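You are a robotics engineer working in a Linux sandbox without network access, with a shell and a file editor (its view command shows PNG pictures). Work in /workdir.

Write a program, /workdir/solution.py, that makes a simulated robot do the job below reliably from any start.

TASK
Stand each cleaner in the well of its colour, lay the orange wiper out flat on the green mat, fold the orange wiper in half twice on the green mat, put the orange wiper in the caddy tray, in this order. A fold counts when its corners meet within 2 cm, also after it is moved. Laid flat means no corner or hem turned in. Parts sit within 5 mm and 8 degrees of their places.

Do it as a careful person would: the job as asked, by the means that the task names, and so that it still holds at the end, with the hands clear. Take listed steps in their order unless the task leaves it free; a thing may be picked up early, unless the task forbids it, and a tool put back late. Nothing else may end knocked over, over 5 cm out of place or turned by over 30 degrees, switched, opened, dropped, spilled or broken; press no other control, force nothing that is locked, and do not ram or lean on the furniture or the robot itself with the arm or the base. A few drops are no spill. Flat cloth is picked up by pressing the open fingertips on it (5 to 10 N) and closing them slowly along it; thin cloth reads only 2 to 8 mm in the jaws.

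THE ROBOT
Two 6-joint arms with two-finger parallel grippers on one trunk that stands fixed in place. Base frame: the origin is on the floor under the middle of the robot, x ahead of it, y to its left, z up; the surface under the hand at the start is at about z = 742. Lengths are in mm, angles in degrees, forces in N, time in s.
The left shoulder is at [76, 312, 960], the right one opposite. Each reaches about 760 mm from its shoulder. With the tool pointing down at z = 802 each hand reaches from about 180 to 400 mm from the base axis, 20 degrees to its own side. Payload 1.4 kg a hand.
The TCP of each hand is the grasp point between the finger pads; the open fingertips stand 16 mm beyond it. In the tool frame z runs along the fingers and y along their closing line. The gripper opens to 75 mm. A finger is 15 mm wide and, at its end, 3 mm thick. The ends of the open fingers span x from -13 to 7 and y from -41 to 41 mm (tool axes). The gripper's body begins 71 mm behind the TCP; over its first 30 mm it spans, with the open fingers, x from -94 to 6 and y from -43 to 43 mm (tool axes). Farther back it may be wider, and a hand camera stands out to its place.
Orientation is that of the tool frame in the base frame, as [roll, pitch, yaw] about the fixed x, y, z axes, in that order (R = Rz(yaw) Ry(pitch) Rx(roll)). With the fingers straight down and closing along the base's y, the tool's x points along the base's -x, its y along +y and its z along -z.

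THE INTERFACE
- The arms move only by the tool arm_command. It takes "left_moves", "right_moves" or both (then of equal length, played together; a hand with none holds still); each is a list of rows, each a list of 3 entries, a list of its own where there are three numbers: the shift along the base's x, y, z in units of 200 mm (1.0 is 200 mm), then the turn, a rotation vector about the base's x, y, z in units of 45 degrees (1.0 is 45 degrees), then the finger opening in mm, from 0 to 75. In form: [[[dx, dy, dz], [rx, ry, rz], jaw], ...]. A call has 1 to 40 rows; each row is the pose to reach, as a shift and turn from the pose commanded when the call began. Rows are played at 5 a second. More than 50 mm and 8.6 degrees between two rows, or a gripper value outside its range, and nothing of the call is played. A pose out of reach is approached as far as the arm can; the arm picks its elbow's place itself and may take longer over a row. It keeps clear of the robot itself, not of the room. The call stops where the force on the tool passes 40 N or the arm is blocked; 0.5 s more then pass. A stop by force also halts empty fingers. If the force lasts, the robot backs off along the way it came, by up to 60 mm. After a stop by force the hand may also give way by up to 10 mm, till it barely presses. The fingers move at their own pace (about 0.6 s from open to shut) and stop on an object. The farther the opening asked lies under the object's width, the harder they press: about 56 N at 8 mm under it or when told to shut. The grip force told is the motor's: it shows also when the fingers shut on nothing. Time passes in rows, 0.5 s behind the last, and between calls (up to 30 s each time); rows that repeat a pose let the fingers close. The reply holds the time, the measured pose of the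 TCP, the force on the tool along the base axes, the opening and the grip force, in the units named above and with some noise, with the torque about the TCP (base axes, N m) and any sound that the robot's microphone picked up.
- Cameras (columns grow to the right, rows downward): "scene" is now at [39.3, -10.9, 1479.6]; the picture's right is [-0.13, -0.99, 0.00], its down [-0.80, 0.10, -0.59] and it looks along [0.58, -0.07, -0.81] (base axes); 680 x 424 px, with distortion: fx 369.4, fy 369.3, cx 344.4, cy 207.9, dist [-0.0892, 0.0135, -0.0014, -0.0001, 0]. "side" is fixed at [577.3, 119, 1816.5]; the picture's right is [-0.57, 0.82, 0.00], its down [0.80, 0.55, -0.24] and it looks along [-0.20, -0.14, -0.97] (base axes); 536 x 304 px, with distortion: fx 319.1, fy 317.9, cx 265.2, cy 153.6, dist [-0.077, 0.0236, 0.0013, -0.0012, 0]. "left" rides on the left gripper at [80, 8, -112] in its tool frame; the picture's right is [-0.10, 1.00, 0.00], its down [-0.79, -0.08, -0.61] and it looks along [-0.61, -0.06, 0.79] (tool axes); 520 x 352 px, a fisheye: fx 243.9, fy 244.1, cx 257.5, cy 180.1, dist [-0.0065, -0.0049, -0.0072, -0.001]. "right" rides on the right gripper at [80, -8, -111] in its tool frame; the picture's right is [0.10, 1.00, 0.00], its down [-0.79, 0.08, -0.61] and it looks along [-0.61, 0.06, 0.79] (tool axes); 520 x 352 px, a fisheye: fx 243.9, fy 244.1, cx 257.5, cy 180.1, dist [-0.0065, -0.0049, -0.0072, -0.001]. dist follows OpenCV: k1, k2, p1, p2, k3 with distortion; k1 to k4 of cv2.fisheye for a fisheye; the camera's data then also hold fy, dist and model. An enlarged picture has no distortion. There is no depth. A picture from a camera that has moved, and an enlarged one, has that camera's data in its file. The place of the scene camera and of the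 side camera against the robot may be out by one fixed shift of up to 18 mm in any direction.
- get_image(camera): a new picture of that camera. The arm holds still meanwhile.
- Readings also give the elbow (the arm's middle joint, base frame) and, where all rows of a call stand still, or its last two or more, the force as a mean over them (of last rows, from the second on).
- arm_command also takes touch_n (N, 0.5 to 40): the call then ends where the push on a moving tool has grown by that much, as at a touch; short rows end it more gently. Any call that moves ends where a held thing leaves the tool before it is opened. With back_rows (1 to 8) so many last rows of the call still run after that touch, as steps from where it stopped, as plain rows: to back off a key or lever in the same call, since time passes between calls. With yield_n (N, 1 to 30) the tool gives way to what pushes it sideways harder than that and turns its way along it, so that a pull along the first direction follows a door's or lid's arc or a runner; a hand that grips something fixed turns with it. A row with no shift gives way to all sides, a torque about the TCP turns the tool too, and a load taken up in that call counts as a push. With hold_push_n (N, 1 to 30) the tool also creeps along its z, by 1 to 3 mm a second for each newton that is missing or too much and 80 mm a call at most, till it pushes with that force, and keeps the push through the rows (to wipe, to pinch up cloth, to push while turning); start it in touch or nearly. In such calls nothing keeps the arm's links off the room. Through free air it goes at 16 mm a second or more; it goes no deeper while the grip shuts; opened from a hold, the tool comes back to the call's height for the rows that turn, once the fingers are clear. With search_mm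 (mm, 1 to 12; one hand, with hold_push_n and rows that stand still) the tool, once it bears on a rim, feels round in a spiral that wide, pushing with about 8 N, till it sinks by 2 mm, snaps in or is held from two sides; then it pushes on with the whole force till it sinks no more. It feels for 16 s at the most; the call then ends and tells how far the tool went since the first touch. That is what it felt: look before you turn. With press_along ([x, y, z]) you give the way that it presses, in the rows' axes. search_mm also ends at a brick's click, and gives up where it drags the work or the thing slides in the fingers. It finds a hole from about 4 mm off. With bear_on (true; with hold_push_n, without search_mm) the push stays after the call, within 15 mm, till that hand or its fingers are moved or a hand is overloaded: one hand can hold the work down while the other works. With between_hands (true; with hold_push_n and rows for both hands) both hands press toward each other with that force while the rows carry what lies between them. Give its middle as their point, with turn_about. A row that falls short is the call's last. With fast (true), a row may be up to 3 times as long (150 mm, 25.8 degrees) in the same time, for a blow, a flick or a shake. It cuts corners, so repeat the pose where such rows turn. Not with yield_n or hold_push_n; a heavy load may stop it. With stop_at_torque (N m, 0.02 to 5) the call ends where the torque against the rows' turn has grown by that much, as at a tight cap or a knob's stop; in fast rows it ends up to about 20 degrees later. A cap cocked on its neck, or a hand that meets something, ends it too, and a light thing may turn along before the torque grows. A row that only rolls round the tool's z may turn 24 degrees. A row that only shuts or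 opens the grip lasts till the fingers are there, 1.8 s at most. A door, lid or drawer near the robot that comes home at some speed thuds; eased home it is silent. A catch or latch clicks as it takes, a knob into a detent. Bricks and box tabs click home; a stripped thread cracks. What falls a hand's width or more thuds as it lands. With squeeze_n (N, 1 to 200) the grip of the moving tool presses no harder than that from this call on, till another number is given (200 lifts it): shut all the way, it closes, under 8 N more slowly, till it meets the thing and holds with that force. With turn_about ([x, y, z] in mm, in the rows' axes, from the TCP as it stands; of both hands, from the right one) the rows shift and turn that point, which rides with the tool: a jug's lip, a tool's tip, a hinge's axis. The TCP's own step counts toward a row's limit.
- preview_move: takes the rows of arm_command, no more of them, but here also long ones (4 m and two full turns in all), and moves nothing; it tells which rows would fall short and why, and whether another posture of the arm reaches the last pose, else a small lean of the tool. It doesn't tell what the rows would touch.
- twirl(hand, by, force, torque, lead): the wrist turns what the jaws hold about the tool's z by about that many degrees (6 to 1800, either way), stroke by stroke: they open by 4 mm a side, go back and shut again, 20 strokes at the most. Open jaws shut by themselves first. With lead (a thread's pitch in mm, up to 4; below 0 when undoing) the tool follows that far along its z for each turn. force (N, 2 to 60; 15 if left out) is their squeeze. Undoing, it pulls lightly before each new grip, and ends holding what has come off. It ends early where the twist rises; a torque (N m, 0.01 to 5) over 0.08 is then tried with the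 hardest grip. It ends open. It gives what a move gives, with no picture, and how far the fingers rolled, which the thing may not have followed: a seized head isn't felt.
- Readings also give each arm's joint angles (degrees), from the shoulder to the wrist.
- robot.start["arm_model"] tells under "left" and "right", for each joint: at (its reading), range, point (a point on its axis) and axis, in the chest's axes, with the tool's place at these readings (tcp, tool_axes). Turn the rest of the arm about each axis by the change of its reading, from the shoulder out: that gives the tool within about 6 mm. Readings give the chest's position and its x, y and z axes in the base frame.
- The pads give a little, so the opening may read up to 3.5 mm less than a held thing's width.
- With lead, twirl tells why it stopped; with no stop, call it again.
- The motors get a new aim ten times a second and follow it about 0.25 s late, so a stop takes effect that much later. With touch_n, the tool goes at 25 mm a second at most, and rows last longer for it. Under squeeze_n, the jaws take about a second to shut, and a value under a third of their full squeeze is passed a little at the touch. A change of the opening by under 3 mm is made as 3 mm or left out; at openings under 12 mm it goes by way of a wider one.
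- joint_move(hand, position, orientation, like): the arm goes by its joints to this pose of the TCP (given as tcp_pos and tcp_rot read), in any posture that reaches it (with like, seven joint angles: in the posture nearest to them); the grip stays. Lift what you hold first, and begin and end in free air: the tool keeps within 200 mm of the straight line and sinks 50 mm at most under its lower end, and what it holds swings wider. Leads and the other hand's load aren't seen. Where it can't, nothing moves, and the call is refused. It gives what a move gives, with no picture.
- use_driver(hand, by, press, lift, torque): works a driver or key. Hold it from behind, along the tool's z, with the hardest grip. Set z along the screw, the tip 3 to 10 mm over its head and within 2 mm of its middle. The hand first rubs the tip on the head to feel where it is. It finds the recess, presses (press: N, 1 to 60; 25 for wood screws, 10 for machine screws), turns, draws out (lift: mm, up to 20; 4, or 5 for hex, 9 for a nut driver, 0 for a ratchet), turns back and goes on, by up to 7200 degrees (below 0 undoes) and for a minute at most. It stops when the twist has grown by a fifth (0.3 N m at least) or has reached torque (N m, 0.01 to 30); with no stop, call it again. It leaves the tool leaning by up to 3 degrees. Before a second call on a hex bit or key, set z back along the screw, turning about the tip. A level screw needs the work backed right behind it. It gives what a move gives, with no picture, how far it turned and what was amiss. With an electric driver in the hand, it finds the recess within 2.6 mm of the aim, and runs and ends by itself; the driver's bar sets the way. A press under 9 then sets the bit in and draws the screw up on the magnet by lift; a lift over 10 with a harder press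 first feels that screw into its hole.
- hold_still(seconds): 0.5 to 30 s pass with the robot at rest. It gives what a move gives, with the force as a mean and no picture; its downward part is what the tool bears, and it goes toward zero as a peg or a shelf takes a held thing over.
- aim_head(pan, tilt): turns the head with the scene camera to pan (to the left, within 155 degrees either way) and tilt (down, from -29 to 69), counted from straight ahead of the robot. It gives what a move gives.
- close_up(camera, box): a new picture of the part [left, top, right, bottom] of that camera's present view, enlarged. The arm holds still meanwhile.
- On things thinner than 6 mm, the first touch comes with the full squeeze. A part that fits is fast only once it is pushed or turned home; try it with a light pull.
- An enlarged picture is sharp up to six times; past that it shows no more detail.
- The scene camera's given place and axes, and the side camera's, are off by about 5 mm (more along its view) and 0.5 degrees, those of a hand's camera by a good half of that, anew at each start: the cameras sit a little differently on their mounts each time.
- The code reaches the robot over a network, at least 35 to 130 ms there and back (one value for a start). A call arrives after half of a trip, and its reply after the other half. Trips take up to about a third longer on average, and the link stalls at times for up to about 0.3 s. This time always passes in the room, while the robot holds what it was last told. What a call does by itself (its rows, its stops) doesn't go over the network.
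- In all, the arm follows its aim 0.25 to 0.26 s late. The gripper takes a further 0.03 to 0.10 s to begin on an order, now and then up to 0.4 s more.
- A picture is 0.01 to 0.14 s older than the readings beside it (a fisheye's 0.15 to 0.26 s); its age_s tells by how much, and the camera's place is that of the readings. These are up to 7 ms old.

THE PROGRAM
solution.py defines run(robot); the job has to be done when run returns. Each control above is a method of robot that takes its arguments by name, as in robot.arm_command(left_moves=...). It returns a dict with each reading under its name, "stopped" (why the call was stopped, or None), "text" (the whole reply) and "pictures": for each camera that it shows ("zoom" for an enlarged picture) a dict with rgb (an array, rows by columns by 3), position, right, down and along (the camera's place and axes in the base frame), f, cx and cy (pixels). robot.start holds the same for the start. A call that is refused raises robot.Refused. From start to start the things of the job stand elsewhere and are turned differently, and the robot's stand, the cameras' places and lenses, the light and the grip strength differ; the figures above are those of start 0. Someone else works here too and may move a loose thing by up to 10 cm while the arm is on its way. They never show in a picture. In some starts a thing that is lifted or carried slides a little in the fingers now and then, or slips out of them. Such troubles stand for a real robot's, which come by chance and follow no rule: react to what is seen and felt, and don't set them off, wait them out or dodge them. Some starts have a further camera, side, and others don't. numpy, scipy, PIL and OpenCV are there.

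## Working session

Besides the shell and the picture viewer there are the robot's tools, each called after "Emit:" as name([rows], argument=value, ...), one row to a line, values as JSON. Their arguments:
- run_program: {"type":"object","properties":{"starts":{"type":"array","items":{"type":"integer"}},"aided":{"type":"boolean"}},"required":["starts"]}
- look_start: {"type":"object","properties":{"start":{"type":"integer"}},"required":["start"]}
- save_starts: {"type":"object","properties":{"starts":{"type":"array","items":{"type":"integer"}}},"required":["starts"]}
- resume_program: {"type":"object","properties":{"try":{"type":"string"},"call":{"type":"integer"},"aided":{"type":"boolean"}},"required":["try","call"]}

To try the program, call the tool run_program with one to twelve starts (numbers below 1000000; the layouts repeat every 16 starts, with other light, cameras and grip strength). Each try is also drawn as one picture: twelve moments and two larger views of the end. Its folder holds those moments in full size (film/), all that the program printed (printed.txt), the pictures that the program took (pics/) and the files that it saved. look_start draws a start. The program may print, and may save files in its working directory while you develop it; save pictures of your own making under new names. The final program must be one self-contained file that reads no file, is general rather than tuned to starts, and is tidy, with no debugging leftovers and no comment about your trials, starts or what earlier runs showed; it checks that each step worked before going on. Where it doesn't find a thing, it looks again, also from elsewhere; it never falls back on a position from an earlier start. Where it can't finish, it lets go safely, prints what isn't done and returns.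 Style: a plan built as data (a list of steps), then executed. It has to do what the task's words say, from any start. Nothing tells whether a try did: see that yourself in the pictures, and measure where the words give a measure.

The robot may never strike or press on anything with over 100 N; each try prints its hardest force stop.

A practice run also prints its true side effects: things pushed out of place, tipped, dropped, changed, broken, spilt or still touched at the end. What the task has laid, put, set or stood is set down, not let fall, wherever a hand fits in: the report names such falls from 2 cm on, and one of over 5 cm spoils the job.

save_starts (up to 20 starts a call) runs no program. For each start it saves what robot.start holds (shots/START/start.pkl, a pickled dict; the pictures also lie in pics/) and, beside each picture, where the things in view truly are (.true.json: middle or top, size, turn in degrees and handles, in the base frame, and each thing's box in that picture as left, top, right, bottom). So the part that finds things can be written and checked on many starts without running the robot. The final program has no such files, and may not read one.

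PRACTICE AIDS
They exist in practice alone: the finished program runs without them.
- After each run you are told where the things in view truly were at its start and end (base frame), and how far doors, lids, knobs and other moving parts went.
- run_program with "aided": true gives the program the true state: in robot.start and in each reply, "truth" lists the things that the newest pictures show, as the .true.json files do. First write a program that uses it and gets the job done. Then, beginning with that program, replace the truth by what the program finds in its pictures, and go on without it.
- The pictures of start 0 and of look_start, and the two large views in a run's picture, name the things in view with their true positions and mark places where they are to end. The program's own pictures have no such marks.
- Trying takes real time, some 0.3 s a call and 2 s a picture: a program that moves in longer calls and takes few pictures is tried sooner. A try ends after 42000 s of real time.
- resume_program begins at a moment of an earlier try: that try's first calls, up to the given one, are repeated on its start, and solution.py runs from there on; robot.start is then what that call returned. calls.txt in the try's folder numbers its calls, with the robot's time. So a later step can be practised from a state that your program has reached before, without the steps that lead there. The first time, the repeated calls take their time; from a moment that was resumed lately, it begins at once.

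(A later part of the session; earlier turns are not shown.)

```bash
cd /workdir && cat dev/expL.py; cat dev/devtools.py dev/setup.py
```

```text
def TC(bench): return np.array(TRUTH('orange wiper')['own_corners']) + vec(bench.mat - TRUTH('green mat')['top'][:2], 0)
def DIST(tag, bench):
    c = TC(bench); LOG(tag, 'C', c.round().astype(int).tolist(), 'd', [int(length(c[i] - c[j])) for i, j in ((0, 1), (1, 2), (2, 3), (3, 0), (0, 2), (1, 3))], 'top', TRUTH('orange wiper')['top_z'])

def quad(shape):
    """corners anticlockwise: near right, far right, far left, near left"""
    yaw = wrap(cv2.minAreaRect(np.float32(shape.points))[2], 90)
    normals = toward(yaw + vec(180, 270, 0, 90)); out = shape.points @ normals.T
    side = np.argmax(out - out.max(axis=0), axis=1); lines = []
    for k in range(4):
        p = shape.points[side == k]; t = p @ leftward(normals[k]); p = p[abs(t - (t.max() + t.min()) / 2) < 0.42 * np.ptp(t)]
        vx, vy, x, y = cv2.fitLine(np.float32(p), cv2.DIST_L1, 0, .01, .01).ravel(); n = vec(-vy, vx); lines.append((n, n @ vec(x, y)))
    return np.array([np.linalg.solve([lines[k][0], lines[(k + 1) % 4][0]], [lines[k][1], lines[(k + 1) % 4][1]]) for k in range(4)])



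def lead(w, legs, step=30):
    """legs: list of {hand: (tip, wished rot)}"""
    rig = w.rig; routes = {h: [] for h in legs[0]}
    last = {h: Pose(rig.tip(h), rig.pose(h).rot) for h in routes}
    for leg in legs:
        leg = {h: Pose(*p) for h, p in leg.items()}
        count = 1 + int(max(max(length(leg[h].pos - last[h].pos) / 70, length(turn_between(last[h].rot, leg[h].rot)) / 20) for h in leg))
        for share in np.arange(1, count + 1) / count:
            now = {h: between(last[h], leg[h], share) for h in leg}; limbs = []
            walls = walls_between({h: p.pos for h, p in now.items()})
            for h in sorted(now, key=lambda h: -now[h].pos[0]):
                routes[h].append(w.bench.aloft(h, now[h].pos, now[h].rot, walls=walls[h] + limbs, opening=4, after=(routes[h] or [rig.pose(h)])[-1]))
                limbs = rig.arms[h].limbs(routes[h][-1])
        last = leg
    rig.move(routes, step)

def peek(w, hand, tag='mid'):
    rig, bench = w.rig, w.bench
    SHOT(rig.look(hand), tag); DIST(tag, bench)

def hang_and_lay(w, middle, way, tilt=35, low=14, early=0):
    rig, bench = w.rig, w.bench; tips = {h: rig.tip(h)[:2] for h in HANDS}; mid = (tips['left'] + tips['right']) / 2
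    swivel = wrap(heading(way) + 90 - heading(tips['left'] - tips['right']) - 30, 180) + 30; LOG('swivel', swivel)
    def spun(share): return {h: (turn(share * swivel * UP) @ vec(tips[h] - mid, 0))[:2] for h in tips}
    ends = {h: middle + p for h, p in spun(1).items()}; first = {h: rig.pose(h).rot for h in ends}; rots = {h: turn(swivel * UP) @ first[h] for h in ends}
    def rot(h, t): return turn(vec(t * leftward(way), 0)) @ rots[h]
    def leg(back, z, t): return {h: (at_height(ends[h] - back * way, MAT_Z + z), rot(h, t)) for h in ends}
    lead(w, [{h: (at_height(tips[h], MAT_Z + 165), first[h]) for h in ends}], 22)
    for h in ends: HAND(h, 'lifted')
    lead(w, [{h: (at_height(mid + k * (middle - 205 * way - mid) + spun(k)[h], MAT_Z + 165), turn(vec(k * early * leftward(way), 0)) @ turn(k * swivel * UP) @ first[h]) for h in ends} for k in (.25, .5, .75, 1)] + [leg(205, 152, early)], 24); peek(w, list(ends)[-1], 'hang')
    lead(w, [leg(150, 108, max(early, 0.2 * tilt)), leg(100, 66, max(early, .6 * tilt)), leg(40, low + 8, tilt), leg(0, low, tilt)], 22); peek(w, list(ends)[-1], 'end')
    for h in ends: HAND(h, 'end')
    rig.stand(dict.fromkeys(ends, [15, 30]))
    lead(w, [{h: (at_height(ends[h] + 25 * way, MAT_Z + 60), rig.pose(h).rot) for h in ends}], 25)
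    bench.park(*ends)

def on_corner(spot, azimuth, lean, opening):
    rot = tool(azimuth, lean)
    return Stance(Pose(at_height(spot, MAT_Z + 2) - rot @ vec(6, 0, 16), rot), opening, np.zeros(3))

def run2(robot):
    rig, bench, w = restore(robot, FOLDER)
    for name, (ahead, left, half, top) in bench.NEIGHBOURS.items(): bench.things[name] = Block(bench.on_mat(ahead, left), 0, half, TABLE_Z, top)
    for c in CLEANERS: bench.things['seat ' + c.name] = Post(bench.on_mat(64, 327 + c.seat), c.radius, 744 + c.height)
    if STAGE <= 1:
        q = quad(w.outline('flat')); LOG('quad', q.round(1).tolist()); DIST('flat', bench)
        a, b = (q[0] + q[1]) / 2, (q[2] + q[3]) / 2; u = unit(b - a); v = leftward(u)
        st = {h: Stance(tip_pose(at_height(p + OFF * v, MAT_Z + 2), tool(heading(-u), l)), 52, np.zeros(3)) for h, p, l in (('right', a + 10 * u, 0), ('left', b - 10 * u, 5))}
        LOG('held', w.pinch(st))
        hang_and_lay(w, vec(384, min(-140, bench.mat[1] + 70)) + 73 * toward(72), toward(72), early=20)
    if STAGE <= 2:
        q = quad(w.outline('half')); LOG('quad', q.round(1).tolist()); DIST('half', bench)
        a, b = (q[0] + q[1]) / 2, (q[2] + q[3]) / 2; u = unit(b - a); LOG('width', length(b - a))
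        spots = dict(left=b - 9 * u, right=a + INSET * u)
        st = {h: on_corner(spots[h], heading(u) + (180 if h == 'left' else 0), LEAN, 54) for h in HANDS}
        bench.travel({'right': shifted(st['right'].pose, 26 * UP)}, {'right': 54}); SHOT(rig.look_at('right', at_height(a + vec(-50, 0, 50)[:, None] * leftward(u) + vec(-20, 30, 0)[:, None] * u, MAT_Z)), 'hem')
        w.pinch(st, watch=lambda: SHOT(rig.look_at('right', at_height(a + vec(-50, 0, 50)[:, None] * leftward(u) + vec(-20, 30, 0)[:, None] * u, MAT_Z)), 'hem'))
        half = length(spots['left'] - spots['right']) / 2
        hang_and_lay(w, vec(285, min(-100, bench.mat[1] + 110)), toward(162), tilt=25)
    q = quad(w.outline('quarter')); LOG('quad', q.round().tolist()); DIST('quarter', bench)


# ================================================================ DEV ONLY
import pickle as _pickle, time as _time, os as _os
from PIL import Image as _Image
np.set_printoptions(precision=1, suppress=True, linewidth=200)
_DEV = dict(n=0, rig=None, t0=_time.time(), pics=0)
def LOG(*a):
    rig = _DEV['rig']
    with open('dev.log', 'a') as f:
        print(f"[{_DEV['n']} t{rig.state['t']:.0f}]" if rig else '', *[round(float(x), 1) if isinstance(x, (float, np.floating)) else x for x in a], file=f)
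def TRUTH(name):
    return _DEV.setdefault('truth', {}).get(name)
def CLOTH(tag=''):
    t = TRUTH('orange wiper')
    if t: LOG(tag, 'CLOTH', np.array(t['own_corners']).astype(int).tolist(), 'top', t['top_z'], 'open', str(t['lies_open']))
    return t
def HAND(h, tag=''):
    rig = _DEV['rig']; s = rig.state
    LOG(tag, h, 'tip', rig.tip(h), 'az', heading(-leftward(rig.pose(h).rot[:2, 1])), 'lean', np.degrees(np.arcsin(-rig.pose(h).rot[2, 0])), 'F', s[h + '_ft_force'], 'w', s[h + '_width'], s[h + '_gripper_force'])
def SHOT(pic, tag, marks=(), lines=(), extra=None):
    _os.makedirs('my', exist_ok=True); _DEV['pics'] += 1
    name = f"my/{_DEV['pics']:03d}_{tag}"
    im = np.ascontiguousarray(pic.rgb.copy())
    for l in lines:
        cv2.polylines(im, [np.int32(pic.pixels(l).round())], False, (0, 255, 255), 1)
    for m in marks:
        cv2.drawMarker(im, tuple(int(v) for v in pic.pixels(np.asarray(m, float)).round()), (0, 0, 255), cv2.MARKER_CROSS, 9, 1)
    _Image.fromarray(im).save(name + '.jpg', quality=88)
    rig = _DEV['rig']
    _pickle.dump(dict(pic={k: v for k, v in pic.__dict__.items() if k != 'rgb'}, png=cv2.imencode('.png', pic.rgb)[1], truth=dict(_DEV.get('truth', {})), n=_DEV['n'],
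                      poses={h: tuple(rig.pose(h)) for h in HANDS}, widths={h: rig.width(h) for h in HANDS}, extra=_plain(extra)), open(name + '.pkl', 'wb'))
def SEEN(w, picture, tag, border):
    t = TRUTH('orange wiper'); m = TRUTH('green mat')
    d = vec(w.bench.mat - m['top'][:2], 0) if m else 0
    SHOT(picture, tag, marks=[vec(c) + d for c in t['own_corners']] if t else [], extra=dict(border=border, mat=w.bench.mat, yaw=w.bench.mat_yaw))
    if t: LOG(tag, 'corners', (np.array(t['own_corners']) + d).round().astype(int).tolist(), 'top', t['top_z'], 'open', str(t['lies_open']), 'area', str(round(cv2.contourArea(np.float32(border)) / 9e4, 2)))
def _plain(x):
    if isinstance(x, dict): return {k: _plain(v) for k, v in x.items()}
    if isinstance(x, (list, tuple)): return [_plain(v) for v in x]
    if isinstance(x, Picture): return _plain(x.__dict__)
    return x
def KEEP(name, data): _pickle.dump(_plain(data), open(name + '.pkl', 'wb'))
START = int(_os.getcwd().split('start')[-1].split('_')[0]) if 'start' in _os.getcwd() else 0
_call = Rig.call
def _devcall(self, control, **k):
    _DEV['rig'] = self
    for t in self.state.get('truth', []): _DEV.setdefault('truth', {})[t['name']] = t
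    r = _call(self, control, **k); _DEV['n'] += 1
    for t in r.get('truth', []): _DEV.setdefault('truth', {})[t['name']] = t
    if r.get('stopped'): LOG('  stop:', r['stopped'][:150])
    known = ('t:', 'left_', 'right_', 'left joints allow', 'right joints allow', 'chest', 'head pan', 'taken', 'stopped')
    odd = [l for l in r['text'].split('\n') if l and not l.startswith(known) and 'it has an f' not in l]
    if odd: LOG('  text:', ' | '.join(odd)[:300])
    return r
Rig.call = _devcall
def MARK(spots):
    import glob
    f = sorted(glob.glob('my/*.pkl'))[-1]; d = _pickle.load(open(f, 'rb')); d['extra']['spots'] = [np.array(s) for s in spots]; _pickle.dump(d, open(f, 'wb'))
def ERR(bench, cleaner, rod):
    t = TRUTH(cleaner.name); m = TRUTH('green mat')
    if not (t and m and rod): return ''
    return f"err {rod.top + rod.axis * cleaner.height / 2 - t['centre'] - vec(bench.mat - m['top'][:2], 0)} tilt {t['tilt']}"

def setup(robot):
    rig = Rig(robot); bench = Bench(rig); w = Wiper(bench)
    if 'green mat' not in _DEV.get('truth', {}):
        for t in robot.start.get('truth', []): _DEV.setdefault('truth', {})[t['name']] = t
    bench.park(*HANDS); bench.find_mat(); LOG('mat', bench.mat, bench.mat_yaw, rig.scene_error.pos, TRUTH('green mat')['top'])
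    d = bench.mat - TRUTH('green mat')['top'][:2]
    bench.things.update(caddy=Block(bench.on_mat(-35, 325), 0, (131, 100), 740, 778), pen=Post(bench.on_mat(65, 250), 10, 854), shirt=Post(bench.on_mat(14, -521), 125, 820))
    for n in ('contact cleaner can', 'alcohol bottle', 'swab tube', 'grease pen'):
        t = TRUTH(n)
        if t: bench.things[n] = Post(vec(t['centre'][:2]) + d, t['size'][0] / 2, t['foot_top_z'][1])
    for h in HANDS: bench.true_arm(h)
    save(rig, bench)
    return rig, bench, w

def save(rig, bench):
    _pickle.dump(dict(errors={h: rig.arms[h].errors for h in HANDS}, scene=tuple(rig.scene_error), mat=bench.mat, yaw=bench.mat_yaw, things={k: (type(v).__name__, tuple(v)) for k, v in bench.things.items()}, truth=_DEV['truth']), open('state.pkl', 'wb'))

def restore(robot, folder):
    for cam in ('scene', 'left', 'right'):
        r = robot.get_image(camera=cam); robot.start.setdefault('pictures', {})[cam] = r['pictures'][cam]
        robot.start.update({k: v for k, v in r.items() if k != 'pictures'})
    rig = Rig(robot); bench = Bench(rig); w = Wiper(bench); s = _pickle.load(open(folder + '/state.pkl', 'rb'))
    for h in HANDS: rig.arms[h].errors = s['errors'][h]
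    rig.scene_error = Pose(*s['scene']); bench.mat, bench.mat_yaw = s['mat'], s['yaw']; _DEV['truth'] = s['truth']; _DEV['rig'] = rig
    bench.things = {k: globals()[n](*v) for k, (n, v) in s['things'].items()}
    return rig, bench, w

def run(robot):
    try: run2(robot)
    except Trouble as e:
        LOG('TROUBLE', e)
        for h in HANDS: HAND(h, 'end')
    except Exception:
        import traceback; LOG('CRASH', traceback.format_exc()); print('CRASH')
```

```bash
cd /workdir && cat src/30_vision.py src/50_cleaners.py
```

```text
# ------------------------------------------------------------------- seeing

# Hue from, hue to, least saturation and least brightness.
COLOURS = {"mat": (80, 185, 0.12, 0.14), "orange": (15, 36, 0.5, 0.14), "red": (-15, 15, 0.6, 0.14),
           "blue": (195, 235, 0.45, 0.14), "green": (105, 160, 0.48, 0.14), "yellow": (35.5, 58, 0.52, 0.26)}


def hsv(rgb):
    shape = rgb.shape
    return cv2.cvtColor(np.float32(rgb).reshape(-1, 1, 3) / 255, cv2.COLOR_RGB2HSV).reshape(shape)


def coloured(rgb, colour):
    low, high, saturation, brightness = COLOURS[colour]
    hue, sat, value = np.moveaxis(hsv(rgb), -1, 0)
    return (abs(wrap(hue - (low + high) / 2)) < (high - low) / 2) & (sat > saturation) & (value > brightness)


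def mask_of(picture, colour):
    smooth = cv2.GaussianBlur(np.float32(picture.rgb), (0, 0), 0.8)
    return ndimage.binary_opening(coloured(smooth, colour))


def largest(mask):
    labels, count = ndimage.label(mask)
    return labels == 1 + np.argmax(np.bincount(labels.ravel(), minlength=count + 2)[1:])


def outline(mask):
    contours = cv2.findContours(np.uint8(mask), cv2.RETR_EXTERNAL, cv2.CHAIN_APPROX_NONE)[0]
    return max(contours, key=len)[:, 0].astype(float) if contours else np.zeros((0, 2))


def mat_border(picture):
    """Pixels on the line between the mat and the bare table."""
    border = outline(largest(mask_of(picture, "mat")))
    if len(border) < 100:
        return border[:0]
    normal = leftward(unit(np.roll(border, -3, axis=0) - np.roll(border, 3, axis=0)))
    across = border[:, None] + normal[:, None] * np.arange(-4, 4.1, 0.25)[:, None]
    rgb = sample(picture.rgb, across)
    grey = rgb.mean(axis=-1)
    dark, light = grey[:, :4].mean(axis=1), grey[:, -4:].mean(axis=1)
    good = (light > dark + 35) & (rgb[:, -1, 2] > 0.72 * light) & picture.inside(border, 5)
    share = np.clip((grey - dark[:, None]) / np.maximum(light - dark, 1)[:, None], 0, 1)
    return (border + normal * (4.125 - 0.25 * share.sum(axis=1))[:, None])[good]


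def mat_misfit(origin, rays, centre, yaw):
    """By what angle, in mrad, each ray misses the border of the mat."""
    place = strike(origin, rays, MAT_Z)
    offset, axis = place - centre, toward(yaw)
    miss = np.maximum(abs(offset @ axis), abs(offset @ leftward(axis))) - MAT_SIZE / 2
    return 1000 * miss / length(at_height(place, MAT_Z) - origin)


def robust_fit(misses, start, scales, prior=lambda x: (), weight=1.0):
    """Least squares in which misses beyond each of the scales in turn count less and less."""
    def residuals(x, scale):
        miss = misses(x)
        return vec(weight * scale * np.sign(miss) * np.sqrt(np.log1p((miss / scale) ** 2)), prior(x))

    for scale in scales:
        start = optimize.least_squares(residuals, start, args=(scale,), x_scale="jac", max_nfev=40).x
    return start


def finger_end(brightness, near):
    """The pixel place of the topmost point of the dark finger that ends near this pixel."""
    grid = near + np.stack(np.meshgrid(np.arange(-22, 22.1, 0.25), np.arange(-20, 32.1, 0.25)), axis=-1)
    patch = sample(brightness, grid)
    dark = np.percentile(patch, 6)
    finger = largest(patch < dark + 0.35 * (np.percentile(patch, 55) - dark))
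    return grid[finger][:12].mean(axis=0)


# ------------------------------------------------------------- the cleaners

# hole is the radius of the cleaner's well, and seat its place along the row of wells.
Cleaner = namedtuple("Cleaner", "name colour radius height cap_radius cap_height hole seat")
CLEANERS = (Cleaner("contact cleaner can", "red", 22.0, 125.0, 20.9, 30.0, 23.0, 66.5),
            Cleaner("alcohol bottle", "blue", 18.2, 100.0, 11.4, 21.0, 20.0, 12.5),
            Cleaner("swab tube", "green", 15.0, 90.0, 13.5, 21.5, 16.0, -34.5),
            Cleaner("grease pen", "yellow", 10.0, 110.0, 9.0, 21.0, 11.0, -74.5))
RIM_Z, FLOOR_Z = 778.0, 744.0
RING = 3.5  # the width of the coloured ring round each well

# How to move a cleaner: the poses that grip it where it is and in its well, each with the way that leads out.
Transfer = namedtuple("Transfer", "cleaner hand pick pick_exit place place_exit")
Ways = namedtuple("Ways", "poses exits cost gaps")


class Rod(namedtuple("Rod", "top axis")):
    """A cleaner's pose: the middle of its top, and the way from there to its foot."""

    def at(self, depth):
        return self.top + np.multiply.outer(depth, self.axis)

    def placed(self, pose):
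        return Rod(pose.pos + pose.rot @ self.top, pose.rot @ self.axis)


def barrel(rod, radius, depths, count=48):
    """Circles round a rod at these depths below its top."""
    first, second = np.linalg.svd(rod.axis[None])[2][1:]
    circle = radius * toward(np.arange(count) * 360 / count) @ [first, second]
    return (rod.at(depths)[:, None] + circle).reshape(-1, 3)


def hull(pixels):
    return pixels[cv2.convexHull(np.float32(pixels), returnPoints=False)[:, 0]]


def beyond(polygon, pixels):
    """How far each pixel lies outside a convex polygon."""
    normals = -leftward(unit(np.roll(polygon, -1, axis=0) - polygon))
    return (pixels @ normals.T - (polygon * normals).sum(axis=1)).max(axis=1)


def sight_caps(picture, cleaner, guess, spread, hinges=()):
    """The poses that explain a patch of a cleaner's colour as its cap, each after how well it does, best first.

    The top may lie off the guess by spread along the three axes, and the rod may have turned about the hinges."""
    def moved(x):
        return Rod(guess.top + x[:3] * spread, turn(x[3:] @ np.reshape(hinges, (-1, 3))) @ guess.axis)

    def shape(x):
        return hull(picture.pixels(barrel(moved(x), cleaner.cap_radius, (0, cleaner.cap_height))))

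    brush = cv2.getStructuringElement(cv2.MORPH_ELLIPSE, (1 + 2 * int(np.ptp(shape(np.zeros(3 + len(hinges))), axis=0).min() / 9),) * 2)
    labels, _ = ndimage.label(cv2.morphologyEx(np.uint8(mask_of(picture, cleaner.colour)), cv2.MORPH_OPEN, brush))
    found = [(0.0, guess)]
    for label in 1 + np.flatnonzero(np.bincount(labels.ravel())[1:] > 20):
        patch = np.argwhere(labels == label)[:, ::-1]
        across = np.linalg.svd(picture.rays(patch.mean(axis=0))[None])[2][1:]
        middle = guess.at(cleaner.cap_height / 2)
        x = vec(np.linalg.pinv(across * spread) @ across @ (picture.pos - middle), np.zeros(len(hinges)))
        if length(x) > 3 or not 0.35 < len(patch) / max(cv2.contourArea(np.float32(shape(x))), 1) < 2.2:
            continue
        border = outline(labels == label)
        x = robust_fit(lambda x: beyond(shape(x), border) + 0.9, x, (6, 1), lambda x: x, 5 / len(border) ** 0.5)
        shared = np.sum(beyond(shape(x), patch) < 0)
        found.append((shared / (cv2.contourArea(np.float32(shape(x))) + len(patch) - shared), moved(x)))
    return sorted(found, key=lambda item: -item[0])


class Row(namedtuple("Row", "middle yaw")):
    """The caddy's row of wells; yaw is the heading from the tray to the wells."""

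    def at(self, ahead, left):
        axis = toward(self.yaw)
        return self.middle + at_height(np.multiply.outer(ahead, axis) + np.multiply.outer(left, leftward(axis)), 0)

    def well(self, cleaner):
        return self.at(0, cleaner.seat)


def sight_wells(picture, guess, reach, cleaners, hidden):
    """The row of wells within reach of the guess, by the rings for these cleaners, or None.

    hidden are cleaners with their poses, in front of the rings."""
    masks = {cleaner: np.uint8(mask_of(picture, cleaner.colour)) for cleaner in cleaners}
    for cleaner, rod in hidden:
        cover = hull(picture.pixels(barrel(rod, cleaner.radius + 1, (0, cleaner.height))))
        cv2.fillConvexPoly(masks[cleaner], np.int32(cover), 0)
    steps = np.arange(-reach - 100, reach + 100.1, 1.5)
    ground = guess.middle + at_height(np.stack(np.meshgrid(steps, steps), axis=-1), 0)
    pixels = picture.pixels(ground)
    around = np.hypot(*np.meshgrid(*[np.arange(-33, 33.1, 1.5)] * 2))
    scores = {}
    for cleaner, mask in masks.items():
        ring, beside = (abs(around - cleaner.hole - RING / 2 - off) < 1.6 for off in (0, 5))
        scores[cleaner] = cv2.filter2D(sample(mask, pixels) * picture.inside(pixels), -1,
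                                       ring / ring.sum() - beside / beside.sum())
    yaws = guess.yaw + (np.arange(-30, 30.1, 1.5) if len(cleaners) > 1 else vec(0))
    votes = np.array([sum(np.roll(score, -np.int32(np.round(cleaner.seat * leftward(toward(yaw)) / 1.5))[::-1], (0, 1))
                          for cleaner, score in scores.items()) for yaw in yaws])
    k, *cell = np.unravel_index(np.argmax(votes), votes.shape)
    if votes.max() < 0.15 + 0.1 * len(cleaners):
        return None
    row = Row(ground[tuple(cell)], yaws[k])
    rays = {cleaner: picture.rays(np.argwhere(mask)[:, ::-1]) for cleaner, mask in masks.items() if mask.any()}

    def misses(x):
        moved = Row(row.middle + x[:3], row.yaw + x[3])
        return [length(strike(picture.pos, part, moved.middle[2]) - moved.well(cleaner)[:2]) - cleaner.hole - RING / 2
                for cleaner, part in rays.items()]

    x, whole = np.zeros(4), rays
    for band in (4.5, 3.2):
        rays = whole
        rays = {cleaner: part[abs(miss) < band] for (cleaner, part), miss in zip(whole.items(), misses(x))}
        x = robust_fit(lambda x: vec(*misses(x)), x, (6,), lambda x: x / 8, 8 / sum(map(len, rays.values())) ** 0.5)
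    return Row(row.middle + x[:3], row.yaw + x[3])


def sight_foot(picture, cleaner, well, rod, spread, resting):
    """The middle of a well and the shift of a held cleaner, from how its foot covers the dark hole; or None.

    The cleaner may lie off its guess by the rows of spread; a resting one stands on the rim."""
    def cover(shift, growth):
        sole = barrel(rod, cleaner.radius + growth - 1, (cleaner.height,))
        side = barrel(rod, cleaner.radius + growth, cleaner.height - vec(2, 45))
        return hull(picture.pixels(np.vstack([sole, side]) + shift))

    def border(mask):
        pixels = np.argwhere(mask & ~ndimage.binary_erosion(mask, border_value=1))[::2, ::-1]
        return pixels[length(strike(picture.pos, picture.rays(pixels), well[2]) - well[:2]) < cleaner.hole + 7]

    dark = cv2.GaussianBlur(np.float32(picture.rgb), (0, 0), 0.8).max(axis=-1) < 18
    inner = border(ndimage.binary_opening(dark, iterations=2))
    outer = border(ndimage.binary_closing(dark | mask_of(picture, cleaner.colour), iterations=2))
    outer = outer[beyond(cover(3 * rod.axis, 2), outer) > 0]
    if min(len(inner), len(outer)) < 50:
        return None
    rays, grain = (picture.rays(inner), picture.rays(outer)), length(well - picture.pos) / picture.lens[0, 0]

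    def misses(x):
        hole, ring = (length(strike(picture.pos, part, well[2] + x[2]) - well[:2] - x[:2]) - cleaner.hole for part in rays)
        return vec(np.maximum(hole, -grain * beyond(cover(x[3:6] @ spread, x[6]), inner)), ring - RING) + grain / 2

    def prior(x):
        height = (rod.at(cleaner.height) + x[3:6] @ spread - well - x[:3])[2]
        return vec(x[:3] / 3, x[3:6], x[6] / 0.35, resting * height / 0.2)

    fits = [robust_fit(misses, vec(np.zeros(5), slide, 0), (1.2, 0.4, 0.15), prior, 40 / len(inner) ** 0.5)
            for slide in (0, -1.2, 1.2)]
    x = min(fits, key=lambda x: np.minimum(abs(misses(x)), 0.5).sum())
    LOG('     fit', x[:3], x[3:6] * length(spread), x[6], 100 * np.mean(abs(misses(x)) < 0.35))
    SHOT(picture, 'foot', lines=[barrel(Rod(well + x[:3], UP), cleaner.hole, (0,)), barrel(rod, cleaner.radius + x[6], (cleaner.height - 2,)) + x[3:6] @ spread], extra=dict(colour=cleaner.colour, well=well, rod=rod, spread=spread, resting=resting))
    return (well + x[:3], x[3:6] @ spread) if np.mean(abs(misses(x)) < 0.35) > 0.45 else None


class Caddy:
    """Finding the cleaners and standing them in their wells."""

    LEANS = np.arange(-20, 70, 6.0)
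    DEPTHS = vec(12, 5)  # of the grip, below the cap
    AZIMUTHS = np.arange(-130, 131, 10.0)
    SLANTS = vec(0.8, 0.2)  # of the way in and out: 1 is along the fingers, 0 straight up

    # From the middle of the row of wells: how far ahead and to the left, half the size, and the top.
    PARTS = {"wells": (0, -2, (32, 100), RIM_Z), "front rim": (-229, -2, (3, 100), 768),
             "left rim": (-131, 96, (100, 3), 768), "right rim": (-131, -100, (100, 3), 768)}

    def __init__(self, bench):
        self.bench, self.rig = bench, bench.rig
        self.row, self.rods, self.seated = None, {}, set()

    def seat(self, cleaner):
        return Rod(at_height(self.row.well(cleaner), FLOOR_Z + cleaner.height), -UP)

    @staticmethod
    def post(cleaner, rod):
        return Post(rod.top[:2], cleaner.radius, rod.top[2])

    def locate(self, cleaner, picture):
        """Where a cleaner stands by a picture of the scene, with a closer look if that is news; or None."""
        def lies_at(rod, other):
            return length(strike(picture.pos, rod.top - picture.pos, other.top[2]) - other.top[:2]) < 5

        anywhere = Rod(vec(self.bench.on_mat(200, 250), TABLE_Z + cleaner.height), -UP)
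        rods = [rod for match, rod in sight_caps(picture, cleaner, anywhere, vec(130, 170, 0.2)) if match > 0.5]
        if cleaner in self.rods and any(lies_at(rod, self.rods[cleaner]) for rod in rods):
            return self.rods[cleaner]
        for rod in rods[:4]:
            closer = self.rig.look_at("scene", barrel(rod, 45, (-70, 40)))
            match, rod = sight_caps(closer, cleaner, rod, vec(35, 35, 0.2))[0]
            LOG('  closer', cleaner.colour, 100 * match)
            if match > 0.79:
                return self.seat(cleaner) if lies_at(rod, self.seat(cleaner)) else rod
        return None

    def survey(self, held=None):
        """Look for the caddy and the cleaners with the scene camera; tell which cleaners are not to be seen."""
        bench = self.bench
        area = at_height(bench.on_mat(vec(-60, -60, 450, 450), vec(-120, 560, -120, 560)), 800.0)
        picture = self.rig.look_at("scene", area)
        row = sight_wells(picture, self.row or Row(vec(bench.on_mat(60, 320), RIM_Z), bench.mat_yaw), 120,
                          CLEANERS, [(cleaner, self.seat(cleaner)) for cleaner in self.seated])
        if row is None:
            raise Trouble("the caddy is not to be seen")
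        self.row = Row(vec(strike(picture.pos, row.middle - picture.pos, RIM_Z), RIM_Z), row.yaw)
        for name, (ahead, left, half, top) in self.PARTS.items():
            bench.things[name] = Block(self.row.at(ahead, left)[:2], row.yaw, half, TABLE_Z, top)
        unseen = []
        for cleaner in (cleaner for cleaner in CLEANERS if cleaner != held):
            rod = self.locate(cleaner, picture)
            LOG('survey', cleaner.colour, rod and rod.top, ERR(bench, cleaner, rod))
            if rod is None:
                unseen.append(cleaner)
                continue
            (self.seated.add if rod.top[2] > TABLE_Z + cleaner.height + 2 else self.seated.discard)(cleaner)
            self.rods[cleaner] = rod
            bench.things[cleaner.name] = self.post(cleaner, rod)
        SHOT(picture, 'survey', marks=[self.row.well(c) for c in CLEANERS] + [r.top for r in self.rods.values()])
        return unseen

    def ways_in(self, hand, cleaner, rod, opening, rise, others):
        """All ways to grip an upright cleaner: poses, exits, a cost, and the gaps to the fixed and the other things."""
        lean, depth, azimuth, slant = np.meshgrid(self.LEANS, self.DEPTHS + cleaner.cap_height, self.AZIMUTHS,
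                                                  self.SLANTS, indexing="ij")
        poses = Pose(rod.top - depth[..., None] * UP, tool(azimuth.ravel(), lean.ravel()).reshape(*lean.shape, 3, 3))
        back = slant * np.tan(np.radians(np.clip(lean, 0, 48)))
        exits = (depth + 40)[..., None] * at_height(-back[..., None] * toward(azimuth), 1.0)
        arm = self.rig.arms[hand]
        room = np.min([arm.room(shifted(poses, shift)) for shift in (0, exits, rise * UP)], axis=0)
        reached = room > 3
        cost = np.where(reached, 2 * np.maximum(12 - room, 0) + 0.2 * abs(lean) + 2 * np.maximum(-lean, 0)
                        + 3 * (depth.max() > depth) + 0.04 * abs(wrap(azimuth - arm.bearing(rod.top))) + 1 - slant, np.inf)
        ways = Pose(poses.pos[reached] + np.multiply.outer((0, 0.45, 1), exits[reached]), poses.rot[reached])
        groups = {"fixed": [TABLE, *self.bench.obstacles([other.name for other in CLEANERS])], **others}
        gaps = {name: np.full(cost.shape, np.inf) for name in groups}
        for name, group in groups.items():
            if reached.any():
                gaps[name][reached] = clearance(ways, gripper_points(opening), group).min(axis=0)
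        return Ways(poses, exits, cost, gaps)

    def blindness(self, hand, cleaner, poses, post):
        """A cost for how far a post hides a cleaner's well from the camera of the hand that brings the cleaner."""
        well = self.row.well(cleaner)
        eyes = placed(poses, self.rig.mounts[hand].pos[None]) + (RIM_Z - FLOOR_Z) * UP
        gap = post.distance(well + (eyes - well) * np.linspace(0.05, 0.8, 16)[:, None]).min(axis=-1)
        return 300 * np.clip(0.9 - gap / cleaner.radius, 0, 1) ** 2

    def choose(self):
        """The transfer with which the safest order of all that are still to be made begins."""
        waiting = [cleaner for cleaner in self.rods if cleaner not in self.seated]
        options, blind = {}, {}
        for cleaner, hand in itertools.product(waiting, HANDS):
            others = {(other, seated): [self.post(other, self.seat(other) if seated else self.rods[other])]
                      for other in self.rods for seated in (False, True) if other != cleaner}
            options[cleaner, hand] = (
                self.ways_in(hand, cleaner, self.rods[cleaner], 2 * cleaner.radius + 18, 20, others),
                self.ways_in(hand, cleaner, self.seat(cleaner), 2 * cleaner.radius + 8, 50, others))
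            blind[cleaner, hand] = {key: self.blindness(hand, cleaner, options[cleaner, hand][1].poses, post)
                                    for key, (post,) in others.items()}

        @functools.cache
        def best(cleaner, seated):
            found = []
            for hand in HANDS:
                costs, around = [], [(other, other in seated) for other in self.rods if other != cleaner]
                for _, _, cost, gaps in options[cleaner, hand]:
                    gap = np.min([gaps[key] for key in ["fixed", *around]], axis=0)
                    costs.append(cost + 0.25 * np.maximum(18 - gap, 0) ** 2 + 1000 * (gap < 2))
                costs[1] += sum(blind[cleaner, hand][key] for key in around)
                total = sum(cost.min(axis=(2, 3)) for cost in costs)
                grip = np.unravel_index(np.argmin(total), total.shape)
                ends = []
                for (poses, exits, _, gaps), cost in zip(options[cleaner, hand], costs):
                    k = grip + np.unravel_index(np.argmin(cost[grip]), cost.shape[2:])
                    ends += [Pose(poses.pos[k], poses.rot[k]), exits[k]]
                found.append((total[grip], Transfer(cleaner, hand, *ends)))
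            return min(found, key=lambda item: item[0])

        orders = [[best(cleaner, frozenset(self.seated.union(order[:k]))) for k, cleaner in enumerate(order)]
                  for order in itertools.permutations(waiting)]
        order = min(orders, key=lambda order: sum(min(cost, 3000 - 100 * k) for k, (cost, _) in enumerate(order)))
        LOG('order', *[f"{t.cleaner.colour} {t.hand[0]} c{c:.0f} lean{np.degrees(np.arcsin(-t.pick.rot[2, 0])):.0f} az{heading(-leftward(t.pick.rot[:2, 1])):.0f}/{heading(-leftward(t.place.rot[:2, 1])):.0f} |" for c, t in order])
        if order[0][0] >= 1000:
            raise Trouble(f"no hand has room to move the {order[0][1].cleaner.name}")
        return order[0][1]

    def pick(self, transfer):
        """Take a cleaner off the table; tell its pose in the tool frame."""
        rig, cleaner, hand = self.rig, transfer.cleaner, transfer.hand
        self.bench.travel({hand: shifted(transfer.pick, transfer.pick_exit)}, {hand: 2 * cleaner.radius + 18})
        rig.wait(0.5)
        picture = rig.look(hand)
        SHOT(picture, 'before', marks=[r.top for r in self.rods.values()])
        for other, known in self.rods.items():
            sightings = [(match, length(unit(rod.top - picture.pos) - unit(known.top - picture.pos)) > 0.07)
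                         for match, rod in sight_caps(picture, other, known, vec(40, 40, 3)) if match]
            if sightings and sightings[0][0] > 0.87 and all(elsewhere for _, elsewhere in sightings):
                raise Trouble(f"the {other.name} has been moved")
        known = self.rods[cleaner]
        picture = rig.look_at(hand, barrel(known, cleaner.cap_radius + 15, (-12, cleaner.cap_height + 12)))
        match, rod = sight_caps(picture, cleaner, known, vec(5, 5, 4))[0]
        shift = rod.top - known.top
        LOG('  before', shift, 100 * match)
        if match < 0.6:
            raise Trouble(f"the {cleaner.name} is not where it was")
        grip = shifted(transfer.pick, shift)
        rig.move({hand: shifted(grip, 0.5 * transfer.pick_exit)}, step=20)
        rig.move({hand: grip}, step=14)
        rig.settle({hand: grip})
        HAND(hand, f'  at grip {tip_of(grip)}')
        rig.stand({hand: np.linspace(rig.width(hand), 2 * cleaner.radius - 10, 6).tolist() + [0, 0]})
        HAND(hand, '  gripped')
        if abs(rig.width(hand) - 2 * cleaner.radius + 1.2) > 3:
            raise Trouble(f"the fingers did not shut on the {cleaner.name}")
        pose = rig.pose(hand)
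        return Rod((rod.top - pose.pos) @ pose.rot * [1, 0, 1], unit(rod.axis @ pose.rot * [1, 0, 1]))

    def carry(self, transfer, held, goal):
        cleaner, hand = transfer.cleaner, transfer.hand
        load = barrel(held, cleaner.radius, np.linspace(0, cleaner.height, 8), 8)
        self.rig.move({hand: shifted(self.rig.pose(hand), 12 * UP)}, step=10)
        self.rig.move({hand: self.bench.route(hand, goal, [load], [cleaner.name])}, step=30)

    def lower(self, hand, forces):
        """Let the hand sink, with these forces in turn, till it bears on something."""
        for force in forces:
            height = self.rig.tip(hand)[2]
            self.rig.stand({hand: [0] * (3 + force)}, hold_push_n=force, press_along=[0, 0, -1])
            LOG('   lower', height - self.rig.tip(hand)[2], self.rig.state[hand + '_ft_force'])
            if height - self.rig.tip(hand)[2] < 0.8 * force + 1:
                return

    def release(self, transfer, way_out):
        self.rig.stand({transfer.hand: [2 * transfer.cleaner.radius + 8] * 2})
        self.rig.move({transfer.hand: shifted(self.rig.pose(transfer.hand), way_out)}, step=20)

    def insert(self, transfer, held):
        """Bring a held cleaner's foot over its well, watching it, and lower it to the bottom."""
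        rig, cleaner, hand = self.rig, transfer.cleaner, transfer.hand
        self.carry(transfer, held, shifted(transfer.place, (RIM_Z - FLOOR_Z + 18) * UP))
        rig.wait(0.5)
        picture = rig.look_at(hand, barrel(Rod(self.row.well(cleaner), UP), cleaner.hole + 22, (0,)))
        row = sight_wells(picture, self.row, 18, [cleaner], [(cleaner, held.placed(rig.pose(hand)))])
        SHOT(picture, 'rings', lines=[barrel(Rod(row.well(cleaner), UP), cleaner.hole, (0,))] if row else [])
        if row is None:
            raise Trouble(f"the well of the {cleaner.name} is not where it was")
        LOG('  rings', row.middle - self.row.middle, ERR(self.bench, cleaner, held.placed(rig.pose(hand))))
        rot = turn(np.degrees(np.cross(transfer.place.rot @ held.axis, -UP))) @ transfer.place.rot
        spread = np.array([2 * np.cross([0, 1, 0], held.axis), [0, 1, 0], 4 * held.axis])
        well, foot = row.well(cleaner), held.at(cleaner.height)

        def watch(resting):
            pose = rig.pose(hand)
            picture = rig.look_at(hand, barrel(Rod(well, UP), cleaner.hole + 8, (0, 10)))
            seen = sight_foot(picture, cleaner, well, held.placed(pose), spread @ pose.rot.T, resting)
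            if seen: LOG('   foot', placed(pose, (held.at(cleaner.height) + seen[1] @ pose.rot)[None])[0] - seen[0], 'resting' if resting else '')
            else: LOG('   foot unseen')
            return (seen[0], held.at(cleaner.height) + seen[1] @ pose.rot) if seen else (well, foot)

        def depth():
            return well[2] - placed(rig.pose(hand), foot[None])[0, 2]

        for attempt in range(6):
            for height in (11, 7.5, 4.5, 2.5):
                rig.nudge(hand, Pose(well + height * UP - rot @ foot, rot))
                if height > 3:
                    well, foot = watch(resting=False)
            LOG('   FOOT', placed(rig.pose(hand), foot[None])[0] - well)
            self.lower(hand, (3, 4, 5, 5))
            if depth() > 7:
                break
            well, foot = watch(resting=True)
            held, spread = Rod(foot - cleaner.height * held.axis, held.axis), 0.8 * unit(spread)
            if abs(rig.width(hand) - 2 * cleaner.radius) > 5:
                raise Trouble(f"the {cleaner.name} has slipped in the fingers")
        else:
            raise Trouble(f"the {cleaner.name} does not go into its well")
        if depth() < RIM_Z - FLOOR_Z - 6:
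            self.lower(hand, (8, 8))
        LOG('   END', placed(rig.pose(hand), foot[None])[0] - well, 'attempts', attempt + 1)
        self.release(transfer, transfer.place_exit)
        self.bench.things[cleaner.name] = self.post(cleaner, self.seat(cleaner))
        self.seated.add(cleaner)

    def put_back(self, transfer, held):
        self.carry(transfer, held, shifted(transfer.pick, 12 * UP))
        self.lower(transfer.hand, (3, 3, 3, 3))
        self.release(transfer, transfer.pick_exit)

    def move(self, transfer):
        """Make one transfer; a cleaner that cannot be brought into its well is stood where it was."""
        held = self.pick(transfer)
        try:
            self.insert(transfer, held)
        except Trouble:
            if self.rig.jaw[transfer.hand] == 0 and self.rig.width(transfer.hand) > 10:
                self.put_back(transfer, held)
            raise
```

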